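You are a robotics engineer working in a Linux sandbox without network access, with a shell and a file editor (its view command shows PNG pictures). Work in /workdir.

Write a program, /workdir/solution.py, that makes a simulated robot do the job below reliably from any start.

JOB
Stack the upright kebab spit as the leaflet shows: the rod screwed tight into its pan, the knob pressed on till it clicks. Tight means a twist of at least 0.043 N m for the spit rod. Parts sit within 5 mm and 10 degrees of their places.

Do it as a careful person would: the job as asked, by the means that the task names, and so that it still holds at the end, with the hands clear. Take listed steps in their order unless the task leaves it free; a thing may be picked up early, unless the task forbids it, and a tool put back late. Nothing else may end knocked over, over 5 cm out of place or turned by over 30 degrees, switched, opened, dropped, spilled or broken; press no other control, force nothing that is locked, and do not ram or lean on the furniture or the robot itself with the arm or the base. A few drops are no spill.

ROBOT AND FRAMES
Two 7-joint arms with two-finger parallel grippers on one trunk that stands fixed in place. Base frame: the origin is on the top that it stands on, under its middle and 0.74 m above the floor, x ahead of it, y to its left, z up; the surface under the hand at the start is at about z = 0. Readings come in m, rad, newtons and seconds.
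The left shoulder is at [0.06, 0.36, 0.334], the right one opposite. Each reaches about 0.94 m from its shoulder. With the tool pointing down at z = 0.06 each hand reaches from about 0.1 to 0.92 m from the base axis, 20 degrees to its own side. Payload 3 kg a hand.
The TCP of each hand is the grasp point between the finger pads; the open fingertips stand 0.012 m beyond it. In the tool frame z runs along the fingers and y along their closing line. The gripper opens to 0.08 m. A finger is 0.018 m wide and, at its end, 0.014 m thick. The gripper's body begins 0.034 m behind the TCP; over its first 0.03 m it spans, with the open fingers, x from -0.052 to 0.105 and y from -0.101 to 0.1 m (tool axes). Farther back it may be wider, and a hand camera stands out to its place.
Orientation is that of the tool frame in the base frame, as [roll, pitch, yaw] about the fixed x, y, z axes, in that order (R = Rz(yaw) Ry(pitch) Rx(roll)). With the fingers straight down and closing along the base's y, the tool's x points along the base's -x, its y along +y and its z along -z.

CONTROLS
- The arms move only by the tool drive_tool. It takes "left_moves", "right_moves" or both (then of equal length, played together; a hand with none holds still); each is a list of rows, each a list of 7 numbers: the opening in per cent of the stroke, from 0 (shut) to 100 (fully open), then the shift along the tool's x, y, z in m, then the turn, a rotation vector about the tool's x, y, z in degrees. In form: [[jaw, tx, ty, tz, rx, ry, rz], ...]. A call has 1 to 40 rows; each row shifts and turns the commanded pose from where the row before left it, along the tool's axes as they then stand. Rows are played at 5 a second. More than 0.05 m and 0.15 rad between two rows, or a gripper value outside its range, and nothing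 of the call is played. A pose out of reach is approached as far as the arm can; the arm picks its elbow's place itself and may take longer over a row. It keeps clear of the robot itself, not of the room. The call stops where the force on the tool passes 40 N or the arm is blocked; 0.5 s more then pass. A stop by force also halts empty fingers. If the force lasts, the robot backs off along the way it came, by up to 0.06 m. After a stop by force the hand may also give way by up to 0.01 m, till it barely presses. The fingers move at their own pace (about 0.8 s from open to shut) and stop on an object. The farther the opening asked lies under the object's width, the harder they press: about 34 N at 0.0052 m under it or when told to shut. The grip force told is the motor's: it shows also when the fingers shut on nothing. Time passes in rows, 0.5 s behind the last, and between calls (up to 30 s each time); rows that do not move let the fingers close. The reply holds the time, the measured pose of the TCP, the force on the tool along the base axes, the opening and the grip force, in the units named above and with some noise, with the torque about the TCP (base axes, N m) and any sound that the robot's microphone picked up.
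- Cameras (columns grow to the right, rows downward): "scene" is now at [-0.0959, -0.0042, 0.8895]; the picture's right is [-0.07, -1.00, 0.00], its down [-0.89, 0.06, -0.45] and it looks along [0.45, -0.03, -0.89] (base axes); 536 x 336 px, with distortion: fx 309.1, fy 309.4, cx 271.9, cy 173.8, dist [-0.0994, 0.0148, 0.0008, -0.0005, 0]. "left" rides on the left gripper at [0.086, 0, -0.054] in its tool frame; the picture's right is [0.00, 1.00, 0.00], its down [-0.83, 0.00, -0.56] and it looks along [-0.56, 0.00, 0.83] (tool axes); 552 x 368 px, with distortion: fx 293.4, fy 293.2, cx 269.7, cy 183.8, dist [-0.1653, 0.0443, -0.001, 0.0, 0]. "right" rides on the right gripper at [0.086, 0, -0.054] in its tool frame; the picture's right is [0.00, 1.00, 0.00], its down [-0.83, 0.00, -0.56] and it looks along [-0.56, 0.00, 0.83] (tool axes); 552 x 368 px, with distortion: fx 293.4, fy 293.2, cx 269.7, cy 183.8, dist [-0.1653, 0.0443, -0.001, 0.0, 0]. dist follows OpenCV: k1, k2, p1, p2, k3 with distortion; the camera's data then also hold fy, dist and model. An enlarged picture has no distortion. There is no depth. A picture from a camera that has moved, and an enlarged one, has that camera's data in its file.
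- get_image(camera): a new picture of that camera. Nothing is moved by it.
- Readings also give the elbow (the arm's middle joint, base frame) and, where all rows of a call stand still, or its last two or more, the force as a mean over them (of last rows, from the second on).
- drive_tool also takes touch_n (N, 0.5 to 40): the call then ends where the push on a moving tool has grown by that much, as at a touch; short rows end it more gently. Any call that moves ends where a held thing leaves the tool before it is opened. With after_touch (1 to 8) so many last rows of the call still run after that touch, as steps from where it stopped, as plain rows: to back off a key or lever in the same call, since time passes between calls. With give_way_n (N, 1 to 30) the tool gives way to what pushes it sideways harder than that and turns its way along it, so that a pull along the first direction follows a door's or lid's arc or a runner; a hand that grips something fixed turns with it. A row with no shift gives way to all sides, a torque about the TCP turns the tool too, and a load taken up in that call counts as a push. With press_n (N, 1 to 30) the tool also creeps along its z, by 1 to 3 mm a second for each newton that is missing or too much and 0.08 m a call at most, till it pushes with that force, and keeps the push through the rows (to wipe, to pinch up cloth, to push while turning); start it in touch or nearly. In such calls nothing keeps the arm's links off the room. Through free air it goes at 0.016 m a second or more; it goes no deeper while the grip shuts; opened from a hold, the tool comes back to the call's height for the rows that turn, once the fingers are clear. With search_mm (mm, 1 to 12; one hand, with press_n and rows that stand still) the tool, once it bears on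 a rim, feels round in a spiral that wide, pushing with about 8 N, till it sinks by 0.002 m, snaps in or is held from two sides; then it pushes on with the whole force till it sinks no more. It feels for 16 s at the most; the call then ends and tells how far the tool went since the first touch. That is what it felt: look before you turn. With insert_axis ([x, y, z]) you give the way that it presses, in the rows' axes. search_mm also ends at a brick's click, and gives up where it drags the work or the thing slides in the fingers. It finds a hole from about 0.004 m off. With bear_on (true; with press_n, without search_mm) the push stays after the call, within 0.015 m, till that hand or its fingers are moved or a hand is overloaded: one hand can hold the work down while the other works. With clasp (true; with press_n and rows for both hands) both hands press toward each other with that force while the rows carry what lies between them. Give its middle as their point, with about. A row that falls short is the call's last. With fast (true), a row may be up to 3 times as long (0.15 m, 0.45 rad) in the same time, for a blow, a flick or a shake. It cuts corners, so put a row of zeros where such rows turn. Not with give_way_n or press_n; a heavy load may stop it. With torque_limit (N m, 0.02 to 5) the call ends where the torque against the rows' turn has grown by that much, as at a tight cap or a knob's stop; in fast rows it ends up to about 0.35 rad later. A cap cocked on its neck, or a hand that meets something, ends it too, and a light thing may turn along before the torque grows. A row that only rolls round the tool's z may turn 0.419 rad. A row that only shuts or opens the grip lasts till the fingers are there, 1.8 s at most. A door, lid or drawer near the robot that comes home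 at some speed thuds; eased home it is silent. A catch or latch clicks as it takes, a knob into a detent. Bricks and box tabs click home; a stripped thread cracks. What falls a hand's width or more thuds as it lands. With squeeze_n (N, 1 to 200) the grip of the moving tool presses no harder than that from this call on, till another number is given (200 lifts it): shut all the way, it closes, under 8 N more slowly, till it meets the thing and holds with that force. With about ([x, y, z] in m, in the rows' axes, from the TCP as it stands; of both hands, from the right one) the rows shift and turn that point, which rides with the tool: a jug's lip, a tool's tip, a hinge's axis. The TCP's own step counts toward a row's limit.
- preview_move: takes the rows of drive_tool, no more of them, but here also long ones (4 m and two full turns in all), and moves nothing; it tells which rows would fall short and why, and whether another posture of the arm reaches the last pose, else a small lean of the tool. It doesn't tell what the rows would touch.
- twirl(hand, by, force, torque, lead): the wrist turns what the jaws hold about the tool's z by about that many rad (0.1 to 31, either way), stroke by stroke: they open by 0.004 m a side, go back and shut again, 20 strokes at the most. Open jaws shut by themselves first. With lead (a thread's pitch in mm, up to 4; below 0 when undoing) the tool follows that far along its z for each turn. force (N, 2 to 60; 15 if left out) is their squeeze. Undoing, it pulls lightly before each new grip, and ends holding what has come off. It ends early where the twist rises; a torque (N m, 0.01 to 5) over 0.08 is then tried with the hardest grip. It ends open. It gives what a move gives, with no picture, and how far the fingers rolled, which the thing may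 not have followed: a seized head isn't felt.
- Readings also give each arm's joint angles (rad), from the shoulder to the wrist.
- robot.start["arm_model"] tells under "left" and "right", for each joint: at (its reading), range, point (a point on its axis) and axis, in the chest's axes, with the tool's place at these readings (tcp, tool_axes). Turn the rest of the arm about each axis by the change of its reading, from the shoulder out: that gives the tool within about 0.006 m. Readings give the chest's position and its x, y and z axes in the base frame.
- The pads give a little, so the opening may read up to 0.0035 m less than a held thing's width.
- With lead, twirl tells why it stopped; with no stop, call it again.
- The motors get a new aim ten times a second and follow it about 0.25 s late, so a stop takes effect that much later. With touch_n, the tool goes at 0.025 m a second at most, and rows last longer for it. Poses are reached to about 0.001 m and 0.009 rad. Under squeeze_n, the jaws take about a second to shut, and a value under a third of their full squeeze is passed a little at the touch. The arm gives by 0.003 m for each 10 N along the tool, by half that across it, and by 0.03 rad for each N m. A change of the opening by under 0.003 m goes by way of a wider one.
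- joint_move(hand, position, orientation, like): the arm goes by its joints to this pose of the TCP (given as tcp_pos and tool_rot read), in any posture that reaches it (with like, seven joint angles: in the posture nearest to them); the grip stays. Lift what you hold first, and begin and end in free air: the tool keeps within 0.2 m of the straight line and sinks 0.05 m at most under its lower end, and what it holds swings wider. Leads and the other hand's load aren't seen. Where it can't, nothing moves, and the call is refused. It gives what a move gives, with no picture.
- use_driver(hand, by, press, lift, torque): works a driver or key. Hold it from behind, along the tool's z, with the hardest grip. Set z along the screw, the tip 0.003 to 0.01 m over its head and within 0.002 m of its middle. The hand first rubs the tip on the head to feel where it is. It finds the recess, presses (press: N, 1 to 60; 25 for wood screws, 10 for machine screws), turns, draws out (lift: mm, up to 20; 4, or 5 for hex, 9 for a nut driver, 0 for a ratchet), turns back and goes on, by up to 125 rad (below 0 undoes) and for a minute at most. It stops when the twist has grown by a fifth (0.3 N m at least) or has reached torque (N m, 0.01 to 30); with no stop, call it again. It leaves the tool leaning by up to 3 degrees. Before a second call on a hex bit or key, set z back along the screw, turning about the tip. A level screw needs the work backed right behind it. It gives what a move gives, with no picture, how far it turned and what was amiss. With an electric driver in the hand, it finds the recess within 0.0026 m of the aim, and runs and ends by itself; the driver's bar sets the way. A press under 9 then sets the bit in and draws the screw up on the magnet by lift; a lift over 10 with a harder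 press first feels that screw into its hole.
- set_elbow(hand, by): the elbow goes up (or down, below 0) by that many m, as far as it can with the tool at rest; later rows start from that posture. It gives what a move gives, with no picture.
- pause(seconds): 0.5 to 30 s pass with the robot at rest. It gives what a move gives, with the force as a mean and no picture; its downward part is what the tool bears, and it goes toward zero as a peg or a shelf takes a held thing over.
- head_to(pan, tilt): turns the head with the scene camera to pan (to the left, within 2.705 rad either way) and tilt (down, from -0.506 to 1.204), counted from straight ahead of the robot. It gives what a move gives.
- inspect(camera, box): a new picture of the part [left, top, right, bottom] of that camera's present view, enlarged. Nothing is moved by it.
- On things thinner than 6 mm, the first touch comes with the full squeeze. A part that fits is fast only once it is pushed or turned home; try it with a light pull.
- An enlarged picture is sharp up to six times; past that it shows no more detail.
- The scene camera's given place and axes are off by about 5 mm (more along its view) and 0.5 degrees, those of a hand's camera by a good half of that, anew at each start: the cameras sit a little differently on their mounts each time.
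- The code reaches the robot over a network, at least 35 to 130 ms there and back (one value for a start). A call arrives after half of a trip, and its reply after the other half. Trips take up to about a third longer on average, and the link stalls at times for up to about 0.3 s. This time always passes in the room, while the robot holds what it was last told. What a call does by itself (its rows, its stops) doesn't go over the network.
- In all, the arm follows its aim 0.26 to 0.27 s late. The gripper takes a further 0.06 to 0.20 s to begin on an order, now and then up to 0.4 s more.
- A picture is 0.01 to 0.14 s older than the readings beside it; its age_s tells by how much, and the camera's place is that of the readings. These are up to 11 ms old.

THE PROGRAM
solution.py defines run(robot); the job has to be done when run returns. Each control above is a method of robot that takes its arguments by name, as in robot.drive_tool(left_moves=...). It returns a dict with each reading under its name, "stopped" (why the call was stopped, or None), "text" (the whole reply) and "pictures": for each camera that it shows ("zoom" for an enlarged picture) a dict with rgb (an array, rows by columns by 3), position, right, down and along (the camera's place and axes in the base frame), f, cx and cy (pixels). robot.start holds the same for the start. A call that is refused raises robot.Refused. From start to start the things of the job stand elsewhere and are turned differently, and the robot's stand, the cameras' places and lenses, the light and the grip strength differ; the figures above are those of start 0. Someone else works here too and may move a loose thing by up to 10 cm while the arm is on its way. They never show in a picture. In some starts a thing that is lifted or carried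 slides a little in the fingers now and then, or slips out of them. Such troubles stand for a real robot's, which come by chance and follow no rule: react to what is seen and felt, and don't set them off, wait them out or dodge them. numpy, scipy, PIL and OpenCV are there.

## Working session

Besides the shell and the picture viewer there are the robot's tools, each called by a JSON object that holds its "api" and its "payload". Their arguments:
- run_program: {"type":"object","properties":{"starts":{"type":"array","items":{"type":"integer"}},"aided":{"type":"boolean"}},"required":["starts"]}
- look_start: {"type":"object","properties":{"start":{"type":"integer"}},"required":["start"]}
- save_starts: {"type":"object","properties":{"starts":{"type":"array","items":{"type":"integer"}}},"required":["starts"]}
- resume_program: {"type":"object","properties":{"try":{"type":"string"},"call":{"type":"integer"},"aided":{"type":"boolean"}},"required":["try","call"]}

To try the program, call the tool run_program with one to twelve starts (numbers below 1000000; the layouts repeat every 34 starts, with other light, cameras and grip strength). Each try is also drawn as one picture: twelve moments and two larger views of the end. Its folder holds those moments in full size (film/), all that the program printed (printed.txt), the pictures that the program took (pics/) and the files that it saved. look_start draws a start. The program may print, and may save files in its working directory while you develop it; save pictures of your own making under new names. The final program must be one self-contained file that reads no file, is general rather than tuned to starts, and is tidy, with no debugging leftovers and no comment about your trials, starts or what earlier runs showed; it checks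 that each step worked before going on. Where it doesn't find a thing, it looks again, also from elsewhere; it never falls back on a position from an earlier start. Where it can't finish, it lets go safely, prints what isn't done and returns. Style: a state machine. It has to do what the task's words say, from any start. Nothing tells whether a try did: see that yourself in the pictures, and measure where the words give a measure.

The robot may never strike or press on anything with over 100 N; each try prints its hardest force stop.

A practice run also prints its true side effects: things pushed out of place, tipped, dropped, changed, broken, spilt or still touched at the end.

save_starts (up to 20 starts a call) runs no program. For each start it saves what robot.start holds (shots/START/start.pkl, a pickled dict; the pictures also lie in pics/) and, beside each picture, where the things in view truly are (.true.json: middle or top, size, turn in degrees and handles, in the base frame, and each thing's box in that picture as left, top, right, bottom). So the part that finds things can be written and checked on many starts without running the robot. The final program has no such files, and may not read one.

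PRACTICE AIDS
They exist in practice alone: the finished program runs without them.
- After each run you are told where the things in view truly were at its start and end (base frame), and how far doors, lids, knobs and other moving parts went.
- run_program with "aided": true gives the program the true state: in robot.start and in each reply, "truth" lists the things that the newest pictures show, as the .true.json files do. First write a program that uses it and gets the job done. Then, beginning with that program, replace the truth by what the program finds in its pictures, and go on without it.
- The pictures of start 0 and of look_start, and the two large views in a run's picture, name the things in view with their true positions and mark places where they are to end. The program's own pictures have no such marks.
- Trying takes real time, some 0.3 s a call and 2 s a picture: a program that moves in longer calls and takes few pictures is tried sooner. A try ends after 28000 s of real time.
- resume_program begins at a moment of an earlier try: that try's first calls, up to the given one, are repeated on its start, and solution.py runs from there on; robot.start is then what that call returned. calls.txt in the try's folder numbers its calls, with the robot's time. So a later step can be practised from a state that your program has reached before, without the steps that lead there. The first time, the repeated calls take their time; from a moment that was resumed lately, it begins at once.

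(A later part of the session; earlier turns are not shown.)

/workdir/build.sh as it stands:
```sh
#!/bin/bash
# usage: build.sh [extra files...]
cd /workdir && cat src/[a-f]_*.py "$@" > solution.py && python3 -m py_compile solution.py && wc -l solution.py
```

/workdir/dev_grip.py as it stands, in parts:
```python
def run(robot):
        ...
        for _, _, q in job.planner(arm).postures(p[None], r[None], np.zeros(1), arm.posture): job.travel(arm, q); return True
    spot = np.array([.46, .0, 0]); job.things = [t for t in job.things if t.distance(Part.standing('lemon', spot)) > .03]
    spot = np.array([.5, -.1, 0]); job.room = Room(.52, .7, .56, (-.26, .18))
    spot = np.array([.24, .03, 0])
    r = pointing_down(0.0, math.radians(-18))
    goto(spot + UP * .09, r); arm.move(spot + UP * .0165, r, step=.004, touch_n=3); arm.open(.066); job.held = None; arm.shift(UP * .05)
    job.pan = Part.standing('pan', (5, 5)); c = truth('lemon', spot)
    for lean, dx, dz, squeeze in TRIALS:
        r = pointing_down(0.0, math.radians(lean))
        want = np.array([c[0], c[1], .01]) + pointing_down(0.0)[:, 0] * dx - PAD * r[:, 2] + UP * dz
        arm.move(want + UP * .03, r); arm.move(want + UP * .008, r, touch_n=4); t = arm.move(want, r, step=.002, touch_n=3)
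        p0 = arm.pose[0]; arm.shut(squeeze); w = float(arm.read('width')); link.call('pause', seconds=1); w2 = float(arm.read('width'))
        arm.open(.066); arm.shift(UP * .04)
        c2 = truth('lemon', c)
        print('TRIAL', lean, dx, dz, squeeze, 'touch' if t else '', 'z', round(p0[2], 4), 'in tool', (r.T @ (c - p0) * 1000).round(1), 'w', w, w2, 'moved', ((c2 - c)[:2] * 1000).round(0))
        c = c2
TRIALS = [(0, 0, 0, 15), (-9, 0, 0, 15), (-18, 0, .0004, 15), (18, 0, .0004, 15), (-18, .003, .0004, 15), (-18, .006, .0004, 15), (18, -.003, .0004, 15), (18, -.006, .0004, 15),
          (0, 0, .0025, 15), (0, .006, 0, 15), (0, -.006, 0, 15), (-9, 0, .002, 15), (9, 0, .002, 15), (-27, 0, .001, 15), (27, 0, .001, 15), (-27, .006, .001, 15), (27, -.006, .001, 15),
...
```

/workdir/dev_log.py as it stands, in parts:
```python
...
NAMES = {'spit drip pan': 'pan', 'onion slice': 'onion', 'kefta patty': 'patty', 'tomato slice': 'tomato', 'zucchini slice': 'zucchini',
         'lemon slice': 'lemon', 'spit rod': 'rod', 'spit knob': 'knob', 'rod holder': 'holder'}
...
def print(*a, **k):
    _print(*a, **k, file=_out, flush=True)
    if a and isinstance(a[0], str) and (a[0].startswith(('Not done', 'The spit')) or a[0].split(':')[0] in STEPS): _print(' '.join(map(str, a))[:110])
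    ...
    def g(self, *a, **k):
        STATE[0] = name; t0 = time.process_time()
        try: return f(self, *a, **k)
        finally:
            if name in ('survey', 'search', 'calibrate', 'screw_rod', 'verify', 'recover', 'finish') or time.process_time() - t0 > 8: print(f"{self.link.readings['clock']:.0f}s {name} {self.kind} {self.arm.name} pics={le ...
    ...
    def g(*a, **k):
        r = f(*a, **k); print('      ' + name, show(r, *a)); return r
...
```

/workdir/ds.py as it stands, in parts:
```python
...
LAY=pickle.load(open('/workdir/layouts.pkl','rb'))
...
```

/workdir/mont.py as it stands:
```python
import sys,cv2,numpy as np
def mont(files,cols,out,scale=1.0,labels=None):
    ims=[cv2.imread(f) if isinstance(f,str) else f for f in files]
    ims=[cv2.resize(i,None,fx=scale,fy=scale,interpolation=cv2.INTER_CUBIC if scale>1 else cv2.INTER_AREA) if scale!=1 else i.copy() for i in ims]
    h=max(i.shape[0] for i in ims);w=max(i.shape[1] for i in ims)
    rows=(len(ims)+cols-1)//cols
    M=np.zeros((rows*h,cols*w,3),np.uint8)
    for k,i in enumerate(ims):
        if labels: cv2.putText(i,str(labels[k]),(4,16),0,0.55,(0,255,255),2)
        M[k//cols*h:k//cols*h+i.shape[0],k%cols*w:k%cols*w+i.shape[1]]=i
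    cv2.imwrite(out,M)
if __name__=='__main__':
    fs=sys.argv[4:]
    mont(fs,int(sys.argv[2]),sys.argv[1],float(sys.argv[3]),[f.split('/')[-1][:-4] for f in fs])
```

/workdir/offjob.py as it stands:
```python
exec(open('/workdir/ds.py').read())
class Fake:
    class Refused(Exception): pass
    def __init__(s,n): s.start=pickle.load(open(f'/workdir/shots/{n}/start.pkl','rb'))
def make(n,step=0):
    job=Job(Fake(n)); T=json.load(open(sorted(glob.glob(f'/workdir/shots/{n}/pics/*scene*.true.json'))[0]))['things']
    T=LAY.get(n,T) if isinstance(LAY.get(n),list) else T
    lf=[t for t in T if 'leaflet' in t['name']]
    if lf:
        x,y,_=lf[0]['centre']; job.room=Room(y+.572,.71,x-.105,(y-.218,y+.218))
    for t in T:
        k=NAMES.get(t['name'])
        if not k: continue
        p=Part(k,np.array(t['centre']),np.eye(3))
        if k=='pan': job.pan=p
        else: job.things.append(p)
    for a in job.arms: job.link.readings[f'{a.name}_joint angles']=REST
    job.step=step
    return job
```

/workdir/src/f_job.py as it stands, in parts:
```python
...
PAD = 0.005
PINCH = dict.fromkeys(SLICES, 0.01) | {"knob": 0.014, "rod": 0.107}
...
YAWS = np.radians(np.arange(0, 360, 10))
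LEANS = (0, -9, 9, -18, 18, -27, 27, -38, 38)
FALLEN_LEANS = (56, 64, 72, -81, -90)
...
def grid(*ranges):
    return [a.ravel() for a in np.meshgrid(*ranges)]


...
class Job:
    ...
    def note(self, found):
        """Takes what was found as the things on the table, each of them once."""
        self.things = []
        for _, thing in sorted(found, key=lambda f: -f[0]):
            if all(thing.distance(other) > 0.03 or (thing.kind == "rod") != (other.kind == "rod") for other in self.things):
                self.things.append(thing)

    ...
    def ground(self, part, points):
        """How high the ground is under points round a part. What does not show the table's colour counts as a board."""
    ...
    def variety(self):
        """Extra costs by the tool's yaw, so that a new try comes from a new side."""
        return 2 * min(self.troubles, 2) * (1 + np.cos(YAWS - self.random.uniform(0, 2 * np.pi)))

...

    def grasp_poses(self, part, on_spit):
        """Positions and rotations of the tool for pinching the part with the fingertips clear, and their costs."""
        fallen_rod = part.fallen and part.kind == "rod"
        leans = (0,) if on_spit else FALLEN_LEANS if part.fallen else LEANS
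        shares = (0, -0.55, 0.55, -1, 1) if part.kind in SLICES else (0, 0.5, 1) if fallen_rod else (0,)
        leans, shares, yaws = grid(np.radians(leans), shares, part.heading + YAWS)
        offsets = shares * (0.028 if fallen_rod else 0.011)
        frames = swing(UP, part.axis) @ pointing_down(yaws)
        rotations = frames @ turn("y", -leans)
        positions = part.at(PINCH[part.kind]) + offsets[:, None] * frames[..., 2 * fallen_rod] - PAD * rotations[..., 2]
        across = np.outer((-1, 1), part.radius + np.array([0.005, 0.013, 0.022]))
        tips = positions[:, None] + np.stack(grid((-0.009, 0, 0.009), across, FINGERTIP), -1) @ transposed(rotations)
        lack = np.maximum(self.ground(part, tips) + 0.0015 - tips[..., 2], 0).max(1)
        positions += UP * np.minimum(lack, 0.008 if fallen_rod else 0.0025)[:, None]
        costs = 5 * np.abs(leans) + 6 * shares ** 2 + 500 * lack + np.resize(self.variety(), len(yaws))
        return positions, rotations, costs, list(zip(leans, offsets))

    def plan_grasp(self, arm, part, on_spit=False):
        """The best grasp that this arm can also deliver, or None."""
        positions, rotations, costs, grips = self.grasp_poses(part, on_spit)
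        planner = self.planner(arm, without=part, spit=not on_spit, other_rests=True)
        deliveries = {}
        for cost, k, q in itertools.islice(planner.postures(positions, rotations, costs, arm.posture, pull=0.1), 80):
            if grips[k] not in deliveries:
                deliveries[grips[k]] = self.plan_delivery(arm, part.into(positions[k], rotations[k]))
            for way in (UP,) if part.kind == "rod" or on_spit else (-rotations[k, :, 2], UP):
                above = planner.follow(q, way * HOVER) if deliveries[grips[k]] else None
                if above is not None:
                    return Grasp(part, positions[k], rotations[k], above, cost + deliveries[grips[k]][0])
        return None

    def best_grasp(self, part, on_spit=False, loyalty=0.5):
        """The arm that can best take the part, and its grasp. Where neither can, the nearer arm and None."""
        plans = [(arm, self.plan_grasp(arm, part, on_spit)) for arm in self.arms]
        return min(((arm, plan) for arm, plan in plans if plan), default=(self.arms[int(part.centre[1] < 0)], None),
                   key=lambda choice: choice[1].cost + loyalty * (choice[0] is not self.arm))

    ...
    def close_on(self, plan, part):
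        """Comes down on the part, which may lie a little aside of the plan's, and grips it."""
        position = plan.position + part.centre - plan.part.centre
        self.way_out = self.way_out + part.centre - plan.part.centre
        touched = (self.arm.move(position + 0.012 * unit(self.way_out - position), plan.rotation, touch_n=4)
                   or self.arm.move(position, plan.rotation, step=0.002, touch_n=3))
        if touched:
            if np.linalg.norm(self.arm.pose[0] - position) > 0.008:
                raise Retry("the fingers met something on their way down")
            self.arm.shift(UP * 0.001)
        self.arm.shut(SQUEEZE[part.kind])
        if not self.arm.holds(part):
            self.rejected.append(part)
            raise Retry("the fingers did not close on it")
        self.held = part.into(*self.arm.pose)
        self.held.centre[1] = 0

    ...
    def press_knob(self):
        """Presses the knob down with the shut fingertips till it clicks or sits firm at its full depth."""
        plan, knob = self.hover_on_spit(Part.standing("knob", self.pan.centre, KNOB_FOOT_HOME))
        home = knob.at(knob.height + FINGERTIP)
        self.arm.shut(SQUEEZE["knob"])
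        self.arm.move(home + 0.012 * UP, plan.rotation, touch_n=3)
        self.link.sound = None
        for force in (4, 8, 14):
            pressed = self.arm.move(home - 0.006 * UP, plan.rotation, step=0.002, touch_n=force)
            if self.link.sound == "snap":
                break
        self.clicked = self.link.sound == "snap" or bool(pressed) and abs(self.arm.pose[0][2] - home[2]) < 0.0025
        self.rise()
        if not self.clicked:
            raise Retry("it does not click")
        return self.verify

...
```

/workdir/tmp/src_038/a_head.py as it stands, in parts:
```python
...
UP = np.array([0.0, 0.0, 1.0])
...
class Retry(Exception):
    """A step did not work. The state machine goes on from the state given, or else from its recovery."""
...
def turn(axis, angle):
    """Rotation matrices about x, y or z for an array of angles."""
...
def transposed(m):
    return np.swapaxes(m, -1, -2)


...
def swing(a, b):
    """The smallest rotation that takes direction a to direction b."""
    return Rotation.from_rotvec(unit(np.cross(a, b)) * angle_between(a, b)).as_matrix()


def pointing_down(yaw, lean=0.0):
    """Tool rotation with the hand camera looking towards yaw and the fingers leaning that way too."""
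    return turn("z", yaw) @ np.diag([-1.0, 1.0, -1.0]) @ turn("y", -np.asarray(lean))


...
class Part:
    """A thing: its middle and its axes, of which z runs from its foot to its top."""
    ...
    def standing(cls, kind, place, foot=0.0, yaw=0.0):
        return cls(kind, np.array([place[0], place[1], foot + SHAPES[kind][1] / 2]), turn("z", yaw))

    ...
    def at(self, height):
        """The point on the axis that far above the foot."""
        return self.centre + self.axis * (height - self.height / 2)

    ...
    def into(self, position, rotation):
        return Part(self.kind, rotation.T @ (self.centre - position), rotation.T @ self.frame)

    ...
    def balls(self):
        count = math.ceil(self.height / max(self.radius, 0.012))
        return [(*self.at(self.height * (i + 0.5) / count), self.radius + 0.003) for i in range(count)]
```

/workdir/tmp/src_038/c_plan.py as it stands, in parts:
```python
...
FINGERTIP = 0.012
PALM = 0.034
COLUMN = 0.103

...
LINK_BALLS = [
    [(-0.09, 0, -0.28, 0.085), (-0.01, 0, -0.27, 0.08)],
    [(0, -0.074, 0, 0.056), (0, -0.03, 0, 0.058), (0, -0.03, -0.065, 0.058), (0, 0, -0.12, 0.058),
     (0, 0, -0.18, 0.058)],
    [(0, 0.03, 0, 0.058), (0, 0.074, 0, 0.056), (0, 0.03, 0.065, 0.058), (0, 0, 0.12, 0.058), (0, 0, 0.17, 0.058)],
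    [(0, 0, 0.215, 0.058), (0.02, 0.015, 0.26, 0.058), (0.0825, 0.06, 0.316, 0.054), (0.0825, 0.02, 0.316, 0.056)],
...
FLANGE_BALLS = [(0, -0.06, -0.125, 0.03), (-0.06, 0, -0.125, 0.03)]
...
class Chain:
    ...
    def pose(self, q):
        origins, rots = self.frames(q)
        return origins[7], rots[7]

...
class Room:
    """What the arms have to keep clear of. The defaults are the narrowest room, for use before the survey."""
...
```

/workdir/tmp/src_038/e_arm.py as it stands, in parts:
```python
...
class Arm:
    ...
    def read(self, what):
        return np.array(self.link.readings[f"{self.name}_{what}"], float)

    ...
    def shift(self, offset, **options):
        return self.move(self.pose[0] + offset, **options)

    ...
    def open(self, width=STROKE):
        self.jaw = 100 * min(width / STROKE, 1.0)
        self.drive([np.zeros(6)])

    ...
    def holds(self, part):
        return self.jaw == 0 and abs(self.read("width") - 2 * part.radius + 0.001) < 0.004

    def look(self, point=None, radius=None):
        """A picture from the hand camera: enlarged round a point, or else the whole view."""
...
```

{"api": "run_program", "payload": {"starts": [85], "aided": true}}

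```text
start 85: the program ran to its end; ended at 301 s after 193 calls; force stops 1, the hardest at 40 N; side effects: none; picture: runs/039_start85/film.png
truly, at the start (base frame, m): spit drip pan middle [0.364, 0.011, 0.01], turned -2.0 degrees; onion slice middle [0.275, -0.149, 0.007], turned 41.0 degrees; kefta patty middle [0.217, 0.205, 0.014], turned 45.0 degrees; tomato slice middle [0.344, -0.351, 0.014], turned 52.0 degrees; kefta patty middle [0.549, 0.266, 0.009], turned 134.0 degrees; zucchini slice middle [0.431, -0.249, 0.015], turned 42.0 degrees; kefta patty middle [0.408, 0.177, 0.017], turned 136.0 degrees; lemon slice middle [0.18, -0.29, 0.006], turned -120.0 degrees; spit rod middle [0.348, 0.31, 0.075], turned -82.0 degrees; spit knob middle [0.136, -0.13, 0.015], turned -117.0 degrees; leaflet middle [0.619, -0.04, 0.133], turned -90.0 degrees; rod holder middle [0.348, 0.31, 0.02], turned -82.0 degrees; meat board middle [0.37, 0.18, 0.004], turned -90.0 degrees
truly, at the end (base frame, m): spit drip pan middle [0.364, 0.011, 0.01], turned -2.0 degrees; onion slice middle [0.275, -0.149, 0.007], turned 41.0 degrees; tomato slice middle [0.344, -0.351, 0.014], turned 52.0 degrees; kefta patty middle [0.549, 0.266, 0.009], turned 134.0 degrees; zucchini slice middle [0.431, -0.249, 0.015], turned 42.0 degrees; kefta patty middle [0.408, 0.177, 0.017], turned 136.0 degrees; lemon slice middle [0.24, 0.035, 0.006], turned 4.0 degrees; spit knob middle [0.136, -0.13, 0.015], turned -117.0 degrees; meat board middle [0.37, 0.18, 0.004], turned -90.0 degrees; rod holder middle [0.348, 0.31, 0.02], turned -82.0 degrees; vegetable board middle [0.372, -0.315, 0.004], turned -94.0 degrees; leaflet middle [0.619, -0.04, 0.133],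 turned -90.0 degrees; second left window handle middle [0.779, -0.464, 0.637], turned to 0.0 degrees (shut 0.0, open 90.0); second left window sash middle [0.853, -0.211, 0.775], turned to 0.0 degrees (shut 0.0, open 80.0)
truly, parts that move: window sash turns from 0 (shut) to 80 (open) degrees: 0 at the start, 0 to 0 on the way, 0 at the end; second left window handle turns from 0 (shut) to 90 (open) degrees: 0 at the start, 0 to 0 on the way, 0 at the end; second left window sash turns from 0 (shut) to 80 (open) degrees: 0 at the start, 0 to 0 on the way, 0 at the end
```

```bash
cd /workdir && grep -v THINGS runs/039_start85/log.txt | cut -c1-200
```

```text
15s survey rod left pics=7 cpu=2.8
  HOVER lemon left lean=-18 cost=6.5 z=0.0157
    [survey] drive_tool t=41.3 p=[0.2396 0.0295 0.0172] F=[-0.3 -0.8  0. ] w=0.0494 foot=0.0013 [-129.1   21.5] stopped in row 20 (left hand): TOUCH []
TRIAL 0 0 0 15  z 0.0151 in tool [-0.6  0.3  9.1] w 0.0493 0.0493 moved [0. 0.]
TRIAL -9 0 0 15  z 0.0165 in tool [-0.8  1.  10.5] w 0.0493 0.0493 moved [ 0. -1.]
TRIAL -18 0 0.0004 15  z 0.0148 in tool [-0.8  0.3  9. ] w 0.0495 0.0495 moved [0. 0.]
    [survey] drive_tool t=84.7 p=[0.2392 0.0282 0.0147] F=[ 0.   0.2 -0.3] w=0.0666  stopped in row 7 (left hand): the force on the tool passed its limit at 40 N (the readings are from after the stop)
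TRIAL 18 0 0.0004 15 touch z 0.0147 in tool [1.  0.8 8.8] w 0.0495 0.0495 moved [ 0. -1.]
TRIAL -18 0.003 0.0004 15  z 0.0157 in tool [-4.6  0.2  8.7] w 0.0492 0.0492 moved [0. 0.]
TRIAL -18 0.006 0.0004 15  z 0.0156 in tool [-6.7 -0.7  7.9] w 0.0494 0.0494 moved [0. 1.]
TRIAL 18 -0.003 0.0004 15  z 0.0147 in tool [4.2 0.5 7.8] w 0.0495 0.0495 moved [ 0. -1.]
TRIAL 18 -0.006 0.0004 15  z 0.0153 in tool [ 8.3 -0.8  7.1] w 0.0495 0.0495 moved [0. 1.]
TRIAL 0 0 0.0025 15  z 0.0179 in tool [ 0.9  0.5 11.9] w 0.0493 0.0493 moved [-1.  4.]
TRIAL 0 0.006 0 15  z 0.0149 in tool [-6.2 -0.6  8.9] w 0.0494 0.0494 moved [0. 1.]
TRIAL 0 -0.006 0 15  z 0.0148 in tool [ 5.3 -0.5  8.8] w 0.0492 0.0492 moved [0. 0.]
TRIAL -9 0 0.002 15  z 0.0178 in tool [-1.2  0.5 11.8] w 0.0494 0.0494 moved [0. 0.]
TRIAL 9 0 0.002 15  z 0.0172 in tool [ 0.5 -0.3 11.3] w 0.0495 0.0495 moved [0. 0.]
    [survey] drive_tool t=203.3 p=[0.243  0.0326 0.015 ] F=[-1.1  0.  -0.1] w=0.0664  stopped in row 7 (left hand): TOUCH []
TRIAL -27 0 0.001 15 touch z 0.015 in tool [-1.4  1.4  9.4] w 0.0494 0.0494 moved [ 0. -2.]
TRIAL 27 0 0.001 15  z 0.0156 in tool [2.  0.2 9.8] w 0.0494 0.0494 moved [0. 0.]
TRIAL -27 0.006 0.001 15  z 0.0161 in tool [-7.6  0.3  7.5] w 0.0491 0.0491 moved [ 0. -1.]
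TRIAL 27 -0.006 0.001 15  z 0.0159 in tool [ 7.6 -1.6  7.2] w 0.0496 0.0496 moved [0. 2.]
TRIAL -18 0 -0.0008 15  z 0.0145 in tool [-0.3 -0.6  8.8] w 0.0494 0.0494 moved [0. 1.]
    [survey] drive_tool t=268.7 p=[0.2385 0.0339 0.0144] F=[-0.2  0.7  0.7] w=0.0662  stopped in row 6 (left hand): TOUCH []
TRIAL 18 0 -0.0008 15 touch z 0.0144 in tool [1.2 0.1 8.5] w 0.0493 0.0493 moved [0. 0.]
TRIAL -18 0 0.0004 6  z 0.0152 in tool [-1.5 -0.9  9.2] w 0.0496 0.0496 moved [0. 1.]
TRIAL 18 0 0.0004 6  z 0.0149 in tool [1.8 0.  8.8] w 0.0493 0.0493 moved [0. 0.]
```

```bash
cd /workdir && cat > solution.py <<'EOF'
import numpy as np
from scipy.spatial.transform import Rotation
np.set_printoptions(precision=4, suppress=True)
def run(robot):
    s = robot.start
    def show(tag, r):
        p = robot.get_image(camera='left'); c = [t for t in p['truth'] if 'lemon' in t['name']]
        R = Rotation.from_euler('xyz', r['left_tool_rot']).as_matrix()
        print(tag, r['left_tcp_pos'], r['left_width'], r['left_force'], r['left_finger_force'], c and (c[0]['centre'], c[0]['tilt'], R.T @ (np.array(c[0]['centre']) - r['left_tcp_pos'])))
    show('before', s)
    show('shut', robot.drive_tool(left_moves=[[0, 0, 0, 0, 0, 0, 0]], squeeze_n=15))
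EOF
```

```text
(no output)
```

{"api": "resume_program", "payload": {"try": "038_start85", "call": 262, "aided": true}}

```text
start 85: the program ran to its end; ended at 603 s after 3 calls; force stops 0; side effects: none; picture: runs/040_start85/film.png
truly, at the start (base frame, m): spit drip pan middle [0.364, 0.011, 0.01], turned -2.0 degrees; onion slice middle [0.275, -0.149, 0.007], turned 41.0 degrees; kefta patty middle [0.217, 0.205, 0.014], turned 45.0 degrees; tomato slice middle [0.344, -0.351, 0.014], turned 52.0 degrees; kefta patty middle [0.549, 0.266, 0.009], turned 134.0 degrees; zucchini slice middle [0.431, -0.249, 0.015], turned 42.0 degrees; kefta patty middle [0.408, 0.177, 0.017], turned 136.0 degrees; lemon slice middle [0.18, -0.29, 0.006], turned -120.0 degrees; spit rod middle [0.348, 0.31, 0.075], turned -82.0 degrees; spit knob middle [0.136, -0.13, 0.015], turned -117.0 degrees; leaflet middle [0.619, -0.04, 0.133], turned -90.0 degrees; rod holder middle [0.348, 0.31, 0.02], turned -82.0 degrees; meat board middle [0.37, 0.18, 0.004], turned -90.0 degrees
truly, at the end (base frame, m): spit drip pan middle [0.363, 0.011, 0.01], turned -2.0 degrees; onion slice middle [0.363, 0.011, 0.027], turned 70.0 degrees; kefta patty middle [0.361, 0.01, 0.043], turned 55.0 degrees; tomato slice middle [0.363, 0.011, 0.058], turned 82.0 degrees; kefta patty middle [0.363, 0.012, 0.073], turned 86.0 degrees; kefta patty middle [0.362, 0.011, 0.104], turned 96.0 degrees; lemon slice middle [0.146, -0.291, 0.006], turned -125.0 degrees; spit knob middle [0.136, -0.13, 0.015], turned -117.0 degrees; vegetable board middle [0.372, -0.315, 0.004], turned -94.0 degrees; lamb kebab middle [0.335, -0.488, 0.017], turned -2.0 degrees;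 lamb kebab middle [0.335, -0.541, 0.017], turned -1.0 degrees; resting tray middle [0.335, -0.568, 0.005], turned -90.0 degrees; lamb kebab middle [0.335, -0.594, 0.017], turned 1.0 degrees; lamb kebab middle [0.335, -0.647, 0.017], turned 2.0 degrees; second left window handle middle [0.779, -0.464, 0.637], turned to 0.0 degrees (shut 0.0, open 90.0); skewer rest middle [0.505, -0.57, 0.031], turned -90.0 degrees
truly, parts that move: window sash turns from 0 (shut) to 80 (open) degrees: 0 at the start, 0 to 0 on the way, 0 at the end; second left window handle turns from 0 (shut) to 90 (open) degrees: 0 at the start, 0 to 0 on the way, 0 at the end
before [0.1849, -0.2901, 0.0233] 0.0658 [-0.5, 0.6, -0.1] 0.0 ([0.18, -0.29, 0.006], 0, array([ 0.0007, -0.0001,  0.018 ]))
shut [0.1852, -0.2902, 0.0228] 0.0 [0.2, -0.9, -0.9] 7.0 ([0.146, -0.291, 0.006], 0, array([-0.032 ,  0.001 ,  0.0282]))
```

```bash
cd /workdir; cat > solution.py <<'EOF'
import numpy as np
from scipy.spatial.transform import Rotation
np.set_printoptions(precision=4, suppress=True)
def run(robot):
    rows = [[82, 0, 0, .002, 0, 0, 0]] * 4
    print(robot.preview_move(left_moves=rows)['text'][-500:])
    r = robot.drive_tool(left_moves=rows + [[82, 0, 0, 0, 0, 0, 0]] * 2, touch_n=3)
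    print([l for l in r['text'].split('\n') if not l.startswith(('truth', 'right', 'chest', 'head'))], [k for k in r if 'left' not in k and 'right' not in k])
    for i in range(3):
        r = robot.drive_tool(left_moves=[[82, .002, 0, 0, 0, 0, 0]] + [[82, 0, 0, .001, 0, 0, 0]] * 3 + [[82, 0, 0, 0, 0, 0, 0]] * 2, touch_n=3)
        print(r['left_tcp_pos'], r['left_tool_rot'], r['left_joint angles'], r['stopped'])
EOF
```

```text
(no output)
```

{"api": "resume_program", "payload": {"try": "038_start85", "call": 262, "aided": true}}

```text
start 85: the program ran to its end; ended at 607 s after 5 calls; force stops 0; side effects: none; picture: runs/041_start85/film.png
truly, at the start (base frame, m): spit drip pan middle [0.364, 0.011, 0.01], turned -2.0 degrees; onion slice middle [0.275, -0.149, 0.007], turned 41.0 degrees; kefta patty middle [0.217, 0.205, 0.014], turned 45.0 degrees; tomato slice middle [0.344, -0.351, 0.014], turned 52.0 degrees; kefta patty middle [0.549, 0.266, 0.009], turned 134.0 degrees; zucchini slice middle [0.431, -0.249, 0.015], turned 42.0 degrees; kefta patty middle [0.408, 0.177, 0.017], turned 136.0 degrees; lemon slice middle [0.18, -0.29, 0.006], turned -120.0 degrees; spit rod middle [0.348, 0.31, 0.075], turned -82.0 degrees; spit knob middle [0.136, -0.13, 0.015], turned -117.0 degrees; leaflet middle [0.619, -0.04, 0.133], turned -90.0 degrees; rod holder middle [0.348, 0.31, 0.02], turned -82.0 degrees; meat board middle [0.37, 0.18, 0.004], turned -90.0 degrees
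truly, at the end (base frame, m): spit drip pan middle [0.363, 0.011, 0.01], turned -2.0 degrees; onion slice middle [0.363, 0.011, 0.027], turned 70.0 degrees; kefta patty middle [0.361, 0.01, 0.043], turned 55.0 degrees; tomato slice middle [0.363, 0.011, 0.058], turned 82.0 degrees; kefta patty middle [0.363, 0.012, 0.073], turned 86.0 degrees; kefta patty middle [0.362, 0.011, 0.104], turned 96.0 degrees; lemon slice middle [0.18, -0.29, 0.006], turned -120.0 degrees; spit knob middle [0.136, -0.13, 0.015], turned -117.0 degrees; vegetable board middle [0.372, -0.315, 0.004], turned -94.0 degrees; lamb kebab middle [0.335, -0.488, 0.017], turned -2.0 degrees; lamb kebab middle [0.335, -0.541, 0.017], turned -1.0 degrees; resting tray middle [0.335, -0.568, 0.005], turned -90.0 degrees; lamb kebab middle [0.335, -0.594, 0.017], turned 1.0 degrees; lamb kebab middle [0.335, -0.647, 0.017], turned 2.0 degrees; second left window handle middle [0.779, -0.464, 0.637], turned to 0.0 degrees (shut 0.0, open 90.0); skewer rest middle [0.505, -0.57, 0.031], turned -90.0 degrees
truly, parts that move: second left window handle turns from 0 (shut) to 90 (open) degrees: 0 at the start, 0 to 0 on the way, 0 at the end
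every row is in reach
['clock: 601.5', 'left_tcp_pos: [0.1848, -0.2901, 0.0209]', 'left_tool_rot: [3.138, 0.316, -0.007]', 'left_force: [0.3, -0.4, -0.4]', 'left_mean force: [0.08, -0.33, -0.33]', 'left_wrist_torque: [-0.01, 0.01, 0.0]', 'left_width: 0.0658', 'left_finger_force: 0.1', 'left_joint angles: [1.065, 0.869, 0.297, 1.644, 0.113, 0.747, -1.965]', 'left_elbow: [0.1837, 0.0919, 0.4768]', "left joints allow a turn about the tool's z of: [0.175, 0.0]"] ['stopped', 'text', 'clock', 'chest position', 'chest axes', 'head pan, tilt', 'truth', 'pictures']
[0.1859, -0.2901, 0.0174] [3.138, 0.316, -0.007] [1.063, 0.878, 0.297, 1.639, 0.112, 0.745, -1.967] None
[0.1868, -0.2901, 0.0144] [3.14, 0.316, -0.008] [1.065, 0.885, 0.295, 1.634, 0.108, 0.745, -1.967] None
[0.1872, -0.2898, 0.0144] [3.14, 0.318, -0.005] [1.061, 0.885, 0.297, 1.635, 0.11, 0.745, -1.967] stopped in row 3 (left hand): the force on the tool changed by as much as was asked; the commanded pose now lies on the row's line, as far along as the tool got
```

```bash
cd /workdir && cat dev_col.py; grep -v THINGS runs/034_start76/log.txt | cut -c1-170 | head -30; cat > t58.py <<'EOF'
exec(open('offjob.py').read())
job=make(17); arm=job.arms[0]; ch=arm.chain
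for q,p in (([1.065, 0.869, 0.297, 1.644, 0.113, 0.747, -1.965],[0.1848, -0.2901, 0.0209]),([1.063, 0.878, 0.297, 1.639, 0.112, 0.745, -1.967],[0.1859, -0.2901, 0.0174]),([1.065, 0.885, 0.295, 1.634, 0.108, 0.745, -1.967],[0.1868, -0.2901, 0.0144])):
    c,r,l=ch.balls(np.array(q)); c=c+p-ch.pose(np.array(q))[0]
    off=c-ch.shoulder*[1,-1,1]; g=np.hypot(np.hypot(off[:,0],off[:,1]),np.maximum(off[:,2]+.03,0))-r-COLUMN
    allb=sum([list(b) for b in LINK_BALLS],[])+FLANGE_BALLS
    print(ch.pose(np.array(q))[0],[(allb[i],int(l[i]),round(g[i],4),c[i,2].round(3)) for i in np.argsort(g)[:4]])
EOF
python3 t58.py
```

```text
def _col(self):
    for arm, az in ((self.arms[0], 25), (self.arms[1], -20)):
        self.take_over(arm); out = np.array([math.cos(math.radians(az)), math.sin(math.radians(az)), 0]); axis = np.array([.06, -.36, 0])
        for lean, dyaw in ((18, 0), (0, 0), (-27, 0), (0, 90)):
            rot = pointing_down(np.radians([az + 180 + dyaw + 180 * (lean < 0)]), np.radians([lean])); r0 = .26 if lean < 0 or dyaw else .2
            pos = axis + r0 * out + UP * .1
            q = next((q for _, _, q in self.planner(arm).postures(pos[None], rot, np.zeros(1), arm.posture, FINGER_BALLS)), None)
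            if q is None: print(arm.name, lean, dyaw, 'no posture'); continue
            try: self.travel(arm, q)
            except Retry as e: print(e); continue
            R = arm.pose[1]; rows = [[100, *map(float, R.T @ (-.08 * UP)), 0, 0, 0]] + [[100, *map(float, R.T @ (-.005 * out)), 0, 0, 0]] * 34
            t = self.link.robot.preview_move(**{f'{arm.name}_moves': rows})['text']
            print(arm.name, lean, dyaw, 'r0', r0, [l[:330] for l in t.split('\n') if not l.startswith(('left_', 'right_', 'chest', 'head', 'clock', 'truth'))][:3])
    return None
Job.choose = _col
13s survey rod left pics=7 cpu=2.5
left 18 0 r0 0.2 ["left hand would fall short: row 14, 15, 16, 17, 18, 19, 20, 21, 22, 23, 24, 25, 26, 27, 28, 29, 30, 31, 32, 33, 34, 35 (row 14: the arm would meet the 
left 0 0 r0 0.2 ["left hand would fall short: row 11, 12, 13, 14, 15, 16, 17, 18, 19, 20, 21, 22, 23, 24, 25, 26, 27, 28, 29, 30, 31, 32, 33, 34, 35 (row 11: the arm woul
left -27 0 r0 0.26 ["left hand would fall short: row 20, 21, 22, 23, 24, 25, 26, 27, 28, 29, 30, 31, 32, 33, 34, 35 (row 20: the arm would meet the robot's body; short by
left 0 90 r0 0.26 ["left hand would fall short: row 12, 13, 14, 15, 16, 17, 18, 19, 20, 21, 22, 23, 24, 25, 26, 27, 28, 29, 30, 31, 32, 33, 34, 35 (row 12: the arm would 
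right 18 0 no posture
right 0 0 r0 0.2 ['right hand would fall short: row 1, 2, 3, 4, 5, 6, 7, 8, 9, 10, 11, 12, 13, 14, 15, 16, 17, 18, 19, 20, 21, 22, 23, 24, 25, 26, 27, 28, 29, 30, 31, 32,
right -27 0 r0 0.26 ["right hand would fall short: row 21, 22, 23, 24, 25, 26, 27, 28, 29, 30, 31, 32, 33, 34, 35 (row 21: the arm would meet the robot's body; short by 0
right 0 90 r0 0.26 ["right hand would fall short: row 14, 15, 16, 17, 18, 19, 20, 21, 22, 23, 24, 25, 26, 27, 28, 29, 30, 31, 32, 33, 34, 35 (row 14: the arm would meet t
[ 0.1845 -0.2908  0.0217] [((-0.06, 0, -0.125, 0.03), 8, np.float64(-0.005), np.float64(0.158)), ((-0.032, 0, -0.064, 0.022), 7, np.float64(0.0092), np.float64(0.092)), ((0, 0.078, -0.058, 0.025), 7, np.float64(0.0146), np.float64(0.076)), ((0, 0.04, -0.058, 0.025), 7, np.float64(0.0178), np.float64(0.076))]
[ 0.1858 -0.2906  0.0179] [((-0.06, 0, -0.125, 0.03), 8, np.float64(-0.004), np.float64(0.155)), ((-0.032, 0, -0.064, 0.022), 7, np.float64(0.0102), np.float64(0.088)), ((0, 0.078, -0.058, 0.025), 7, np.float64(0.0159), np.float64(0.073)), ((0, 0.04, -0.058, 0.025), 7, np.float64(0.019), np.float64(0.073))]
[ 0.186  -0.2905  0.0149] [((-0.06, 0, -0.125, 0.03), 8, np.float64(-0.0036), np.float64(0.152)), ((-0.032, 0, -0.064, 0.022), 7, np.float64(0.0108), np.float64(0.085)), ((0, 0.078, -0.058, 0.025), 7, np.float64(0.0165), np.float64(0.07)), ((0, 0.04, -0.058, 0.025), 7, np.float64(0.0196), np.float64(0.07))]
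```

```bash
cd /workdir && python3 - <<'EOF'
exec(open('ds.py').read())
out=[]
for n,T in LAY.items():
    T=T if isinstance(T,list) else list(T.values())
    for t in T:
        if isinstance(t,dict) and NAMES.get(t['name']):
            for s in (1,-1):
                d=np.array(t['centre'][:2])-(.06,s*.36)
                out.append((round(np.linalg.norm(d),3),n,NAMES[t['name']],d.round(3).tolist(),s))
for o in sorted(out)[:14]: print(o)
EOF
python3 - <<'EOF'
p='/workdir/dev_grip.py'; s=open(p).read()
s=s[:s.index('TRIALS = [')]+"TRIALS = [(18, d, .001, 15) for d in (.009, .011, .014, .016, .018, .02, .016)]\n"
s=s.replace("r = pointing_down(0.0, math.radians(lean))","r = pointing_down(0.0, math.radians(lean))").replace("arm.open(.066); arm.shift(UP * .04)","arm.shift(UP * .02); w2 = float(arm.read('width')); arm.look(); print([(t['centre'], t['tilt']) for t in TRUTH[0] if 'lemon' in t['name']]); arm.shift(-UP * .018, step=.003); arm.open(.066); arm.shift(UP * .04)")
open(p,'w').write(s)
EOF
./build.sh dev_log.py dev_grip.py
```

```text
(np.float64(0.138), 7, 'zucchini', [0.136, 0.023], -1)
(np.float64(0.139), 17, 'lemon', [0.12, 0.07], -1)
(np.float64(0.144), 5, 'onion', [-0.026, 0.142], -1)
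(np.float64(0.161), 13, 'tomato', [0.087, 0.136], -1)
(np.float64(0.166), 18, 'patty', [0.074, -0.149], 1)
(np.float64(0.17), 6, 'patty', [0.167, -0.03], 1)
(np.float64(0.172), 0, 'patty', [0.162, -0.058], 1)
(np.float64(0.173), 15, 'zucchini', [0.087, 0.15], -1)
(np.float64(0.179), 0, 'tomato', [0.176, 0.033], -1)
(np.float64(0.181), 4, 'zucchini', [0.068, 0.168], -1)
(np.float64(0.182), 19, 'patty', [0.117, -0.14], 1)
(np.float64(0.183), 10, 'onion', [0.076, 0.166], -1)
(np.float64(0.186), 2, 'patty', [0.167, -0.083], 1)
(np.float64(0.186), 5, 'tomato', [0.06, 0.176], -1)
1699 solution.py
```

{"api": "run_program", "payload": {"starts": [85], "aided": true}}

```text
start 85: the program ran to its end; ended at 150 s after 102 calls; force stops 0; side effects: none; picture: runs/042_start85/film.png
truly, at the start (base frame, m): spit drip pan middle [0.364, 0.011, 0.01], turned -2.0 degrees; onion slice middle [0.275, -0.149, 0.007], turned 41.0 degrees; kefta patty middle [0.217, 0.205, 0.014], turned 45.0 degrees; tomato slice middle [0.344, -0.351, 0.014], turned 52.0 degrees; kefta patty middle [0.549, 0.266, 0.009], turned 134.0 degrees; zucchini slice middle [0.431, -0.249, 0.015], turned 42.0 degrees; kefta patty middle [0.408, 0.177, 0.017], turned 136.0 degrees; lemon slice middle [0.18, -0.29, 0.006], turned -120.0 degrees; spit rod middle [0.348, 0.31, 0.075], turned -82.0 degrees; spit knob middle [0.136, -0.13, 0.015], turned -117.0 degrees; leaflet middle [0.619, -0.04, 0.133], turned -90.0 degrees; rod holder middle [0.348, 0.31, 0.02], turned -82.0 degrees; meat board middle [0.37, 0.18, 0.004], turned -90.0 degrees
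truly, at the end (base frame, m): spit drip pan middle [0.364, 0.011, 0.01], turned -2.0 degrees; onion slice middle [0.275, -0.149, 0.007], turned 41.0 degrees; tomato slice middle [0.344, -0.351, 0.014], turned 52.0 degrees; kefta patty middle [0.549, 0.266, 0.009], turned 134.0 degrees; zucchini slice middle [0.431, -0.249, 0.015], turned 42.0 degrees; kefta patty middle [0.408, 0.177, 0.017], turned 136.0 degrees; lemon slice middle [0.243, 0.028, 0.006], turned 3.0 degrees; spit knob middle [0.136, -0.13, 0.015], turned -117.0 degrees; meat board middle [0.37, 0.18, 0.004], turned -90.0 degrees; rod holder middle [0.348, 0.31, 0.02], turned -82.0 degrees; vegetable board middle [0.372, -0.315, 0.004], turned -94.0 degrees; leaflet middle [0.619, -0.04, 0.133], turned -90.0 degrees; second left window handle middle [0.779, -0.464, 0.637], turned to 0.0 degrees (shut 0.0, open 90.0); second left window sash middle [0.853, -0.211, 0.775], turned to 0.0 degrees (shut 0.0, open 80.0)
truly, parts that move: window sash turns from 0 (shut) to 80 (open) degrees: 0 at the start, 0 to 0 on the way, 0 at the end; second left window handle turns from 0 (shut) to 90 (open) degrees: 0 at the start, 0 to 0 on the way, 0 at the end; second left window sash turns from 0 (shut) to 80 (open) degrees: 0 at the start, 0 to 0 on the way, 0 at the end
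```

```bash
cd /workdir && grep -v THINGS runs/042_start85/log.txt | cut -c1-200
```

```text
14s survey rod left pics=7 cpu=2.2
  HOVER lemon left lean=-18 cost=6.5 z=0.0157
    [survey] drive_tool t=39.2 p=[0.2396 0.0299 0.0208] F=[0.  0.5 0.6] w=0.0485 foot=0.0041 [-128.7   21.9] stopped in row 20 (left hand): TOUCH []
[([0.241, 0.029, 0.026], 0)]
TRIAL 18 0.009 0.001 15  z 0.0154 in tool [-7.5 -0.3 12.3] w 0.0479 0.0479 moved [ 1. -1.]
    [survey] drive_tool t=64.1 p=[0.2283 0.0287 0.0144] F=[-0.6  0.7 -0.1] w=0.0662  stopped in row 7 (left hand): TOUCH []
[([0.241, 0.028, 0.025], 0)]
TRIAL 18 0.011 0.001 15 touch z 0.0144 in tool [-9.5  0.3 11.9] w 0.0482 0.0482 moved [ 1. -1.]
[([0.242, 0.026, 0.026], 0)]
TRIAL 18 0.014 0.001 15  z 0.0156 in tool [-11.7   0.8  13.9] w 0.0474 0.0474 moved [-1. -1.]
[([0.244, 0.027, 0.026], 0)]
TRIAL 18 0.016 0.001 15  z 0.016 in tool [-13.6   0.3  14.9] w 0.0444 0.0442 moved [3. 0.]
[([0.244, 0.027, 0.027], 0)]
TRIAL 18 0.018 0.001 15  z 0.0161 in tool [-15.    0.1  15.5] w 0.0452 0.0452 moved [ 0. -1.]
[([0.244, 0.027, 0.026], 0)]
TRIAL 18 0.02 0.001 15  z 0.0149 in tool [-16.8  -1.2  14.8] w 0.044 0.044 moved [0. 2.]
[([0.243, 0.027, 0.025], 0)]
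TRIAL 18 0.016 0.001 15  z 0.0162 in tool [-13.4  -0.1  15.1] w 0.0463 0.0463 moved [-1.  0.]
```

```bash
cd /workdir && python3 - <<'EOF'
p='src/c_plan.py'; s=open(p).read()
s=s.replace("COLUMN = 0.103","COLUMN = 0.107"); open(p,'w').write(s)
p='src/e_arm.py'; s=open(p).read()
s=s.replace("""return self.jaw == 0 and abs(self.read("width") - 2 * part.radius + 0.001) < 0.004""","""return self.jaw == 0 and 1.7 * part.radius - 0.002 < self.read("width") < 2 * part.radius + 0.003"""); open(p,'w').write(s)
p='src/f_job.py'; s=open(p).read()
old=s[s.index('    def grasp_poses('):s.index('    def plan_grasp(')]
new='''    def grasp_poses(self, part, on_spit):
        """Positions and rotations of the tool for pinching the part with the fingertips clear, and their costs.

        In narrow places the hand leans and pinches off the middle: across a slice or the knob, along a fallen rod.
        """
        fallen_rod = part.fallen and part.kind == "rod"
        leans = (0,) if on_spit else FALLEN_LEANS if part.fallen else LEANS
        shares = (0, 0.5, 1) if fallen_rod else (0,) if on_spit or part.kind == "rod" else (0, -0.4, 0.4, 0.7, 1)
        leans, shares, yaws = grid(np.radians(leans), shares, part.heading + YAWS)
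        frames = swing(UP, part.axis) @ pointing_down(yaws)
        rotations = frames @ turn("y", -leans)
        aside = 0.028 * frames[..., 2] if fallen_rod else 0.62 * part.radius * frames[..., 0]
        positions = part.at(PINCH[part.kind]) + shares[:, None] * aside - PAD * rotations[..., 2]
        if part.kind == "knob" and not part.fallen:
            positions += 0.01 * (leans > math.radians(20))[:, None] * UP
        across = np.outer((-1, 1), part.radius + np.array([0.005, 0.013, 0.022]))
        tips = positions[:, None] + np.stack(grid((-0.009, 0, 0.009), across, FINGERTIP), -1) @ transposed(rotations)
        lack = np.maximum(self.ground(part, tips) + 0.002 - tips[..., 2], 0).max(1)
        positions += UP * np.minimum(lack, 0.008 if fallen_rod else 0.0028)[:, None]
        costs = 5 * np.abs(leans) + 7 * shares ** 2 + 500 * lack + np.resize(self.variety(), len(yaws))
        return positions, rotations, costs, list(zip(leans, shares))

'''
s=s.replace(old,new)
s=s.replace("""        if touched:
            if np.linalg.norm(self.arm.pose[0] - position) > 0.008:
                raise Retry("the fingers met something on their way down")
            self.arm.shift(UP * 0.001)
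""","""        if np.linalg.norm(self.arm.pose[0] - position) > (0.007 if touched else 0.004):
            raise Retry("the fingers do not get down to it")
        if touched:
            self.arm.shift(UP * 0.001)
""")
s=s.replace("home - 0.006 * UP","home - 0.009 * UP")
s=s.replace('''        """Takes what was found as the things on the table, each of them once."""
        self.things = []
        for _, thing in sorted(found, key=lambda f: -f[0]):
''','''        """Takes what was found as the things on the table, each once; what lies far from the leaflet comes last."""
        self.things, far_right = [], self.room.leaflet_sides[0] - 0.17
        for _, thing in sorted(found, key=lambda f: 3 * max(far_right - f[1].centre[1], 0) - f[0]):
''')
open(p,'w').write(s)
EOF
cat > t59.py <<'EOF'
exec(open('offjob.py').read())
job=make(17,3); job.things=[]; job.room=Room(.55,.71,.515,(-.26,.18))
for kind in ('lemon','patty','knob'):
  for side in (-1,1):
    for r in (.124,.128,.132,.138,.146,.155):
        row=[]; t=time.time()
        for a in np.radians([-60,-30,0,30,60,90,110]):
            p=Part.standing(kind,(.06+r*math.cos(a),side*(.36-r*math.sin(a))))
            arm,plan=job.best_grasp(p)
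            row.append(f"{arm.name[0]}{-math.degrees(math.asin(plan.rotation[2,0])):+4.0f}/{-1000*p.into(plan.position,plan.rotation).centre[0]:3.0f}" if plan else '    .    ')
        print(kind,side,r,' '.join(row),f'{(time.time()-t)/7:.1f}s',flush=True)
EOF
python3 t59.py
```

```text
lemon -1 0.124     .         .         .         .         .         .         .     0.2s
lemon -1 0.128     .         .         .         .         .         .         .     0.2s
lemon -1 0.132 r +18/ 13 r +18/ 13 l +18/ 13 l +18/ 13 l +18/ 13 l +18/ 13 l +18/ 13 0.5s
lemon -1 0.138 r +18/  4 r +18/  4 l +18/  4 l +18/  4 l +18/  4 l +18/  4 l +18/  4 0.6s
lemon -1 0.146 r +18/ -2 r +18/ -2 l +18/ -2 l +18/ -2 l +18/ -2 l +18/ -2 l +18/ -2 0.7s
lemon -1 0.155 r  +9/ -1 r  +9/ -1 l  +9/ -1 l  +9/ -1 l  +9/ -1 l  +9/ -1 l  +9/ -1 0.7s
lemon 1 0.124     .         .         .         .         .         .         .     0.1s
lemon 1 0.128     .         .         .         .         .         .         .     0.1s
lemon 1 0.132     .         .     r +18/ 13 r +18/ 13 r +18/ 13 l +18/ 13     .     0.4s
lemon 1 0.138     .         .     r +18/  4 r +18/  4 r +18/  4 l +18/  4 l +18/  4 0.5s
lemon 1 0.146     .         .     r +18/ -2 r +18/ -2 r +18/ -2 l +18/ -2 l  +9/ 10 0.7s
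lemon 1 0.155     .     l -38/ -1 r  +9/ -1 r  +9/ -1 r  +9/ -1 r  +9/ -1 l  +9/ -1 0.7s
patty -1 0.124     .         .         .         .         .         .         .     0.1s
patty -1 0.128 r +18/ 16 r +18/ 16 l +18/ 16 l +18/ 16 l +18/ 16 l +18/ 16 l +18/ 16 0.5s
patty -1 0.132 r +18/ 11 r +18/ 11 l +18/ 11 l +18/ 11 l +18/ 11 l +18/ 11 l +18/ 11 0.5s
patty -1 0.138 r +18/  6 r +18/  6 l +18/  6 l +18/  6 l +18/  6 l +18/  6 l +18/  6 0.6s
patty -1 0.146 r +18/ -1 r +18/ -1 l +18/ -1 l +18/ -1 l +18/ -1 l +18/ -1 l +18/ -1 0.7s
patty -1 0.155 r  +9/ -0 r  +9/ -0 l  +9/ -0 l  +9/ -0 l  +9/ -0 l  +9/ -0 l  +9/ -0 0.7s
patty 1 0.124     .         .         .         .         .         .         .     0.1s
patty 1 0.128     .         .     r +18/ 16 r +18/ 16 r +18/ 16 l +18/ 16     .     0.5s
patty 1 0.132     .         .     r +18/ 11 r +18/ 11 r +18/ 11 r +18/ 16     .     0.5s
patty 1 0.138     .         .     r +18/  6 r +18/  6 r +18/  6 l +18/  6     .     0.6s
patty 1 0.146     .         .     r +18/ -1 r +18/ -1 r +18/ -1 l +18/ -1 l  +9/ 12 0.7s
patty 1 0.155     .     l -38/ -3 r  +9/ -0 r  +9/ -0 r  +9/ -0 r  +9/ -0 l  +9/ -0 0.6s
knob -1 0.124     .         .         .         .         .         .         .     0.1s
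knob -1 0.128     .         .     l +27/  1 l +27/  1 l +27/  1 l +27/  1 l +27/  1 0.7s
knob -1 0.132     .         .     l +27/ -1 l +27/ -1 l +27/ -1 l +27/ -1 l +27/ -1 0.9s
knob -1 0.138 r +18/  6 r +18/  6 l +27/ -4 l +27/ -4 l +27/ -4 l +27/ -4 l +27/ -4 1.0s
knob -1 0.146 r +18/  0 r +18/  0 l +18/  0 l +18/  0 l +18/  0 l +18/  0 l +18/  0 0.6s
knob -1 0.155 r +18/  0 r +18/  0 l +18/  0 l +18/  0 l +18/  0 l +18/  0 l  +9/  0 0.6s
knob 1 0.124     .         .         .         .         .         .         .     0.1s
knob 1 0.128     .         .     r +27/  1 r +27/  1 r +27/  1 r +27/  1 r +27/  1 0.5s
knob 1 0.132     .         .     r +27/ -1 r +27/ -1 r +27/ -1 r +27/ -1 r +27/ -1 0.7s
knob 1 0.138     .         .     r +27/ -4 r +27/ -4 r +27/ -4 r +27/ -4 r +27/ -4 0.8s
knob 1 0.146     .         .     r +18/  0 r +18/  0 r +18/  0 l +18/  0 r +27/ -4 0.7s
knob 1 0.155     .     l -38/ -3 r +18/  0 r +18/  0 r +18/  0 r  +9/  0 l  +9/  0 0.7s
```

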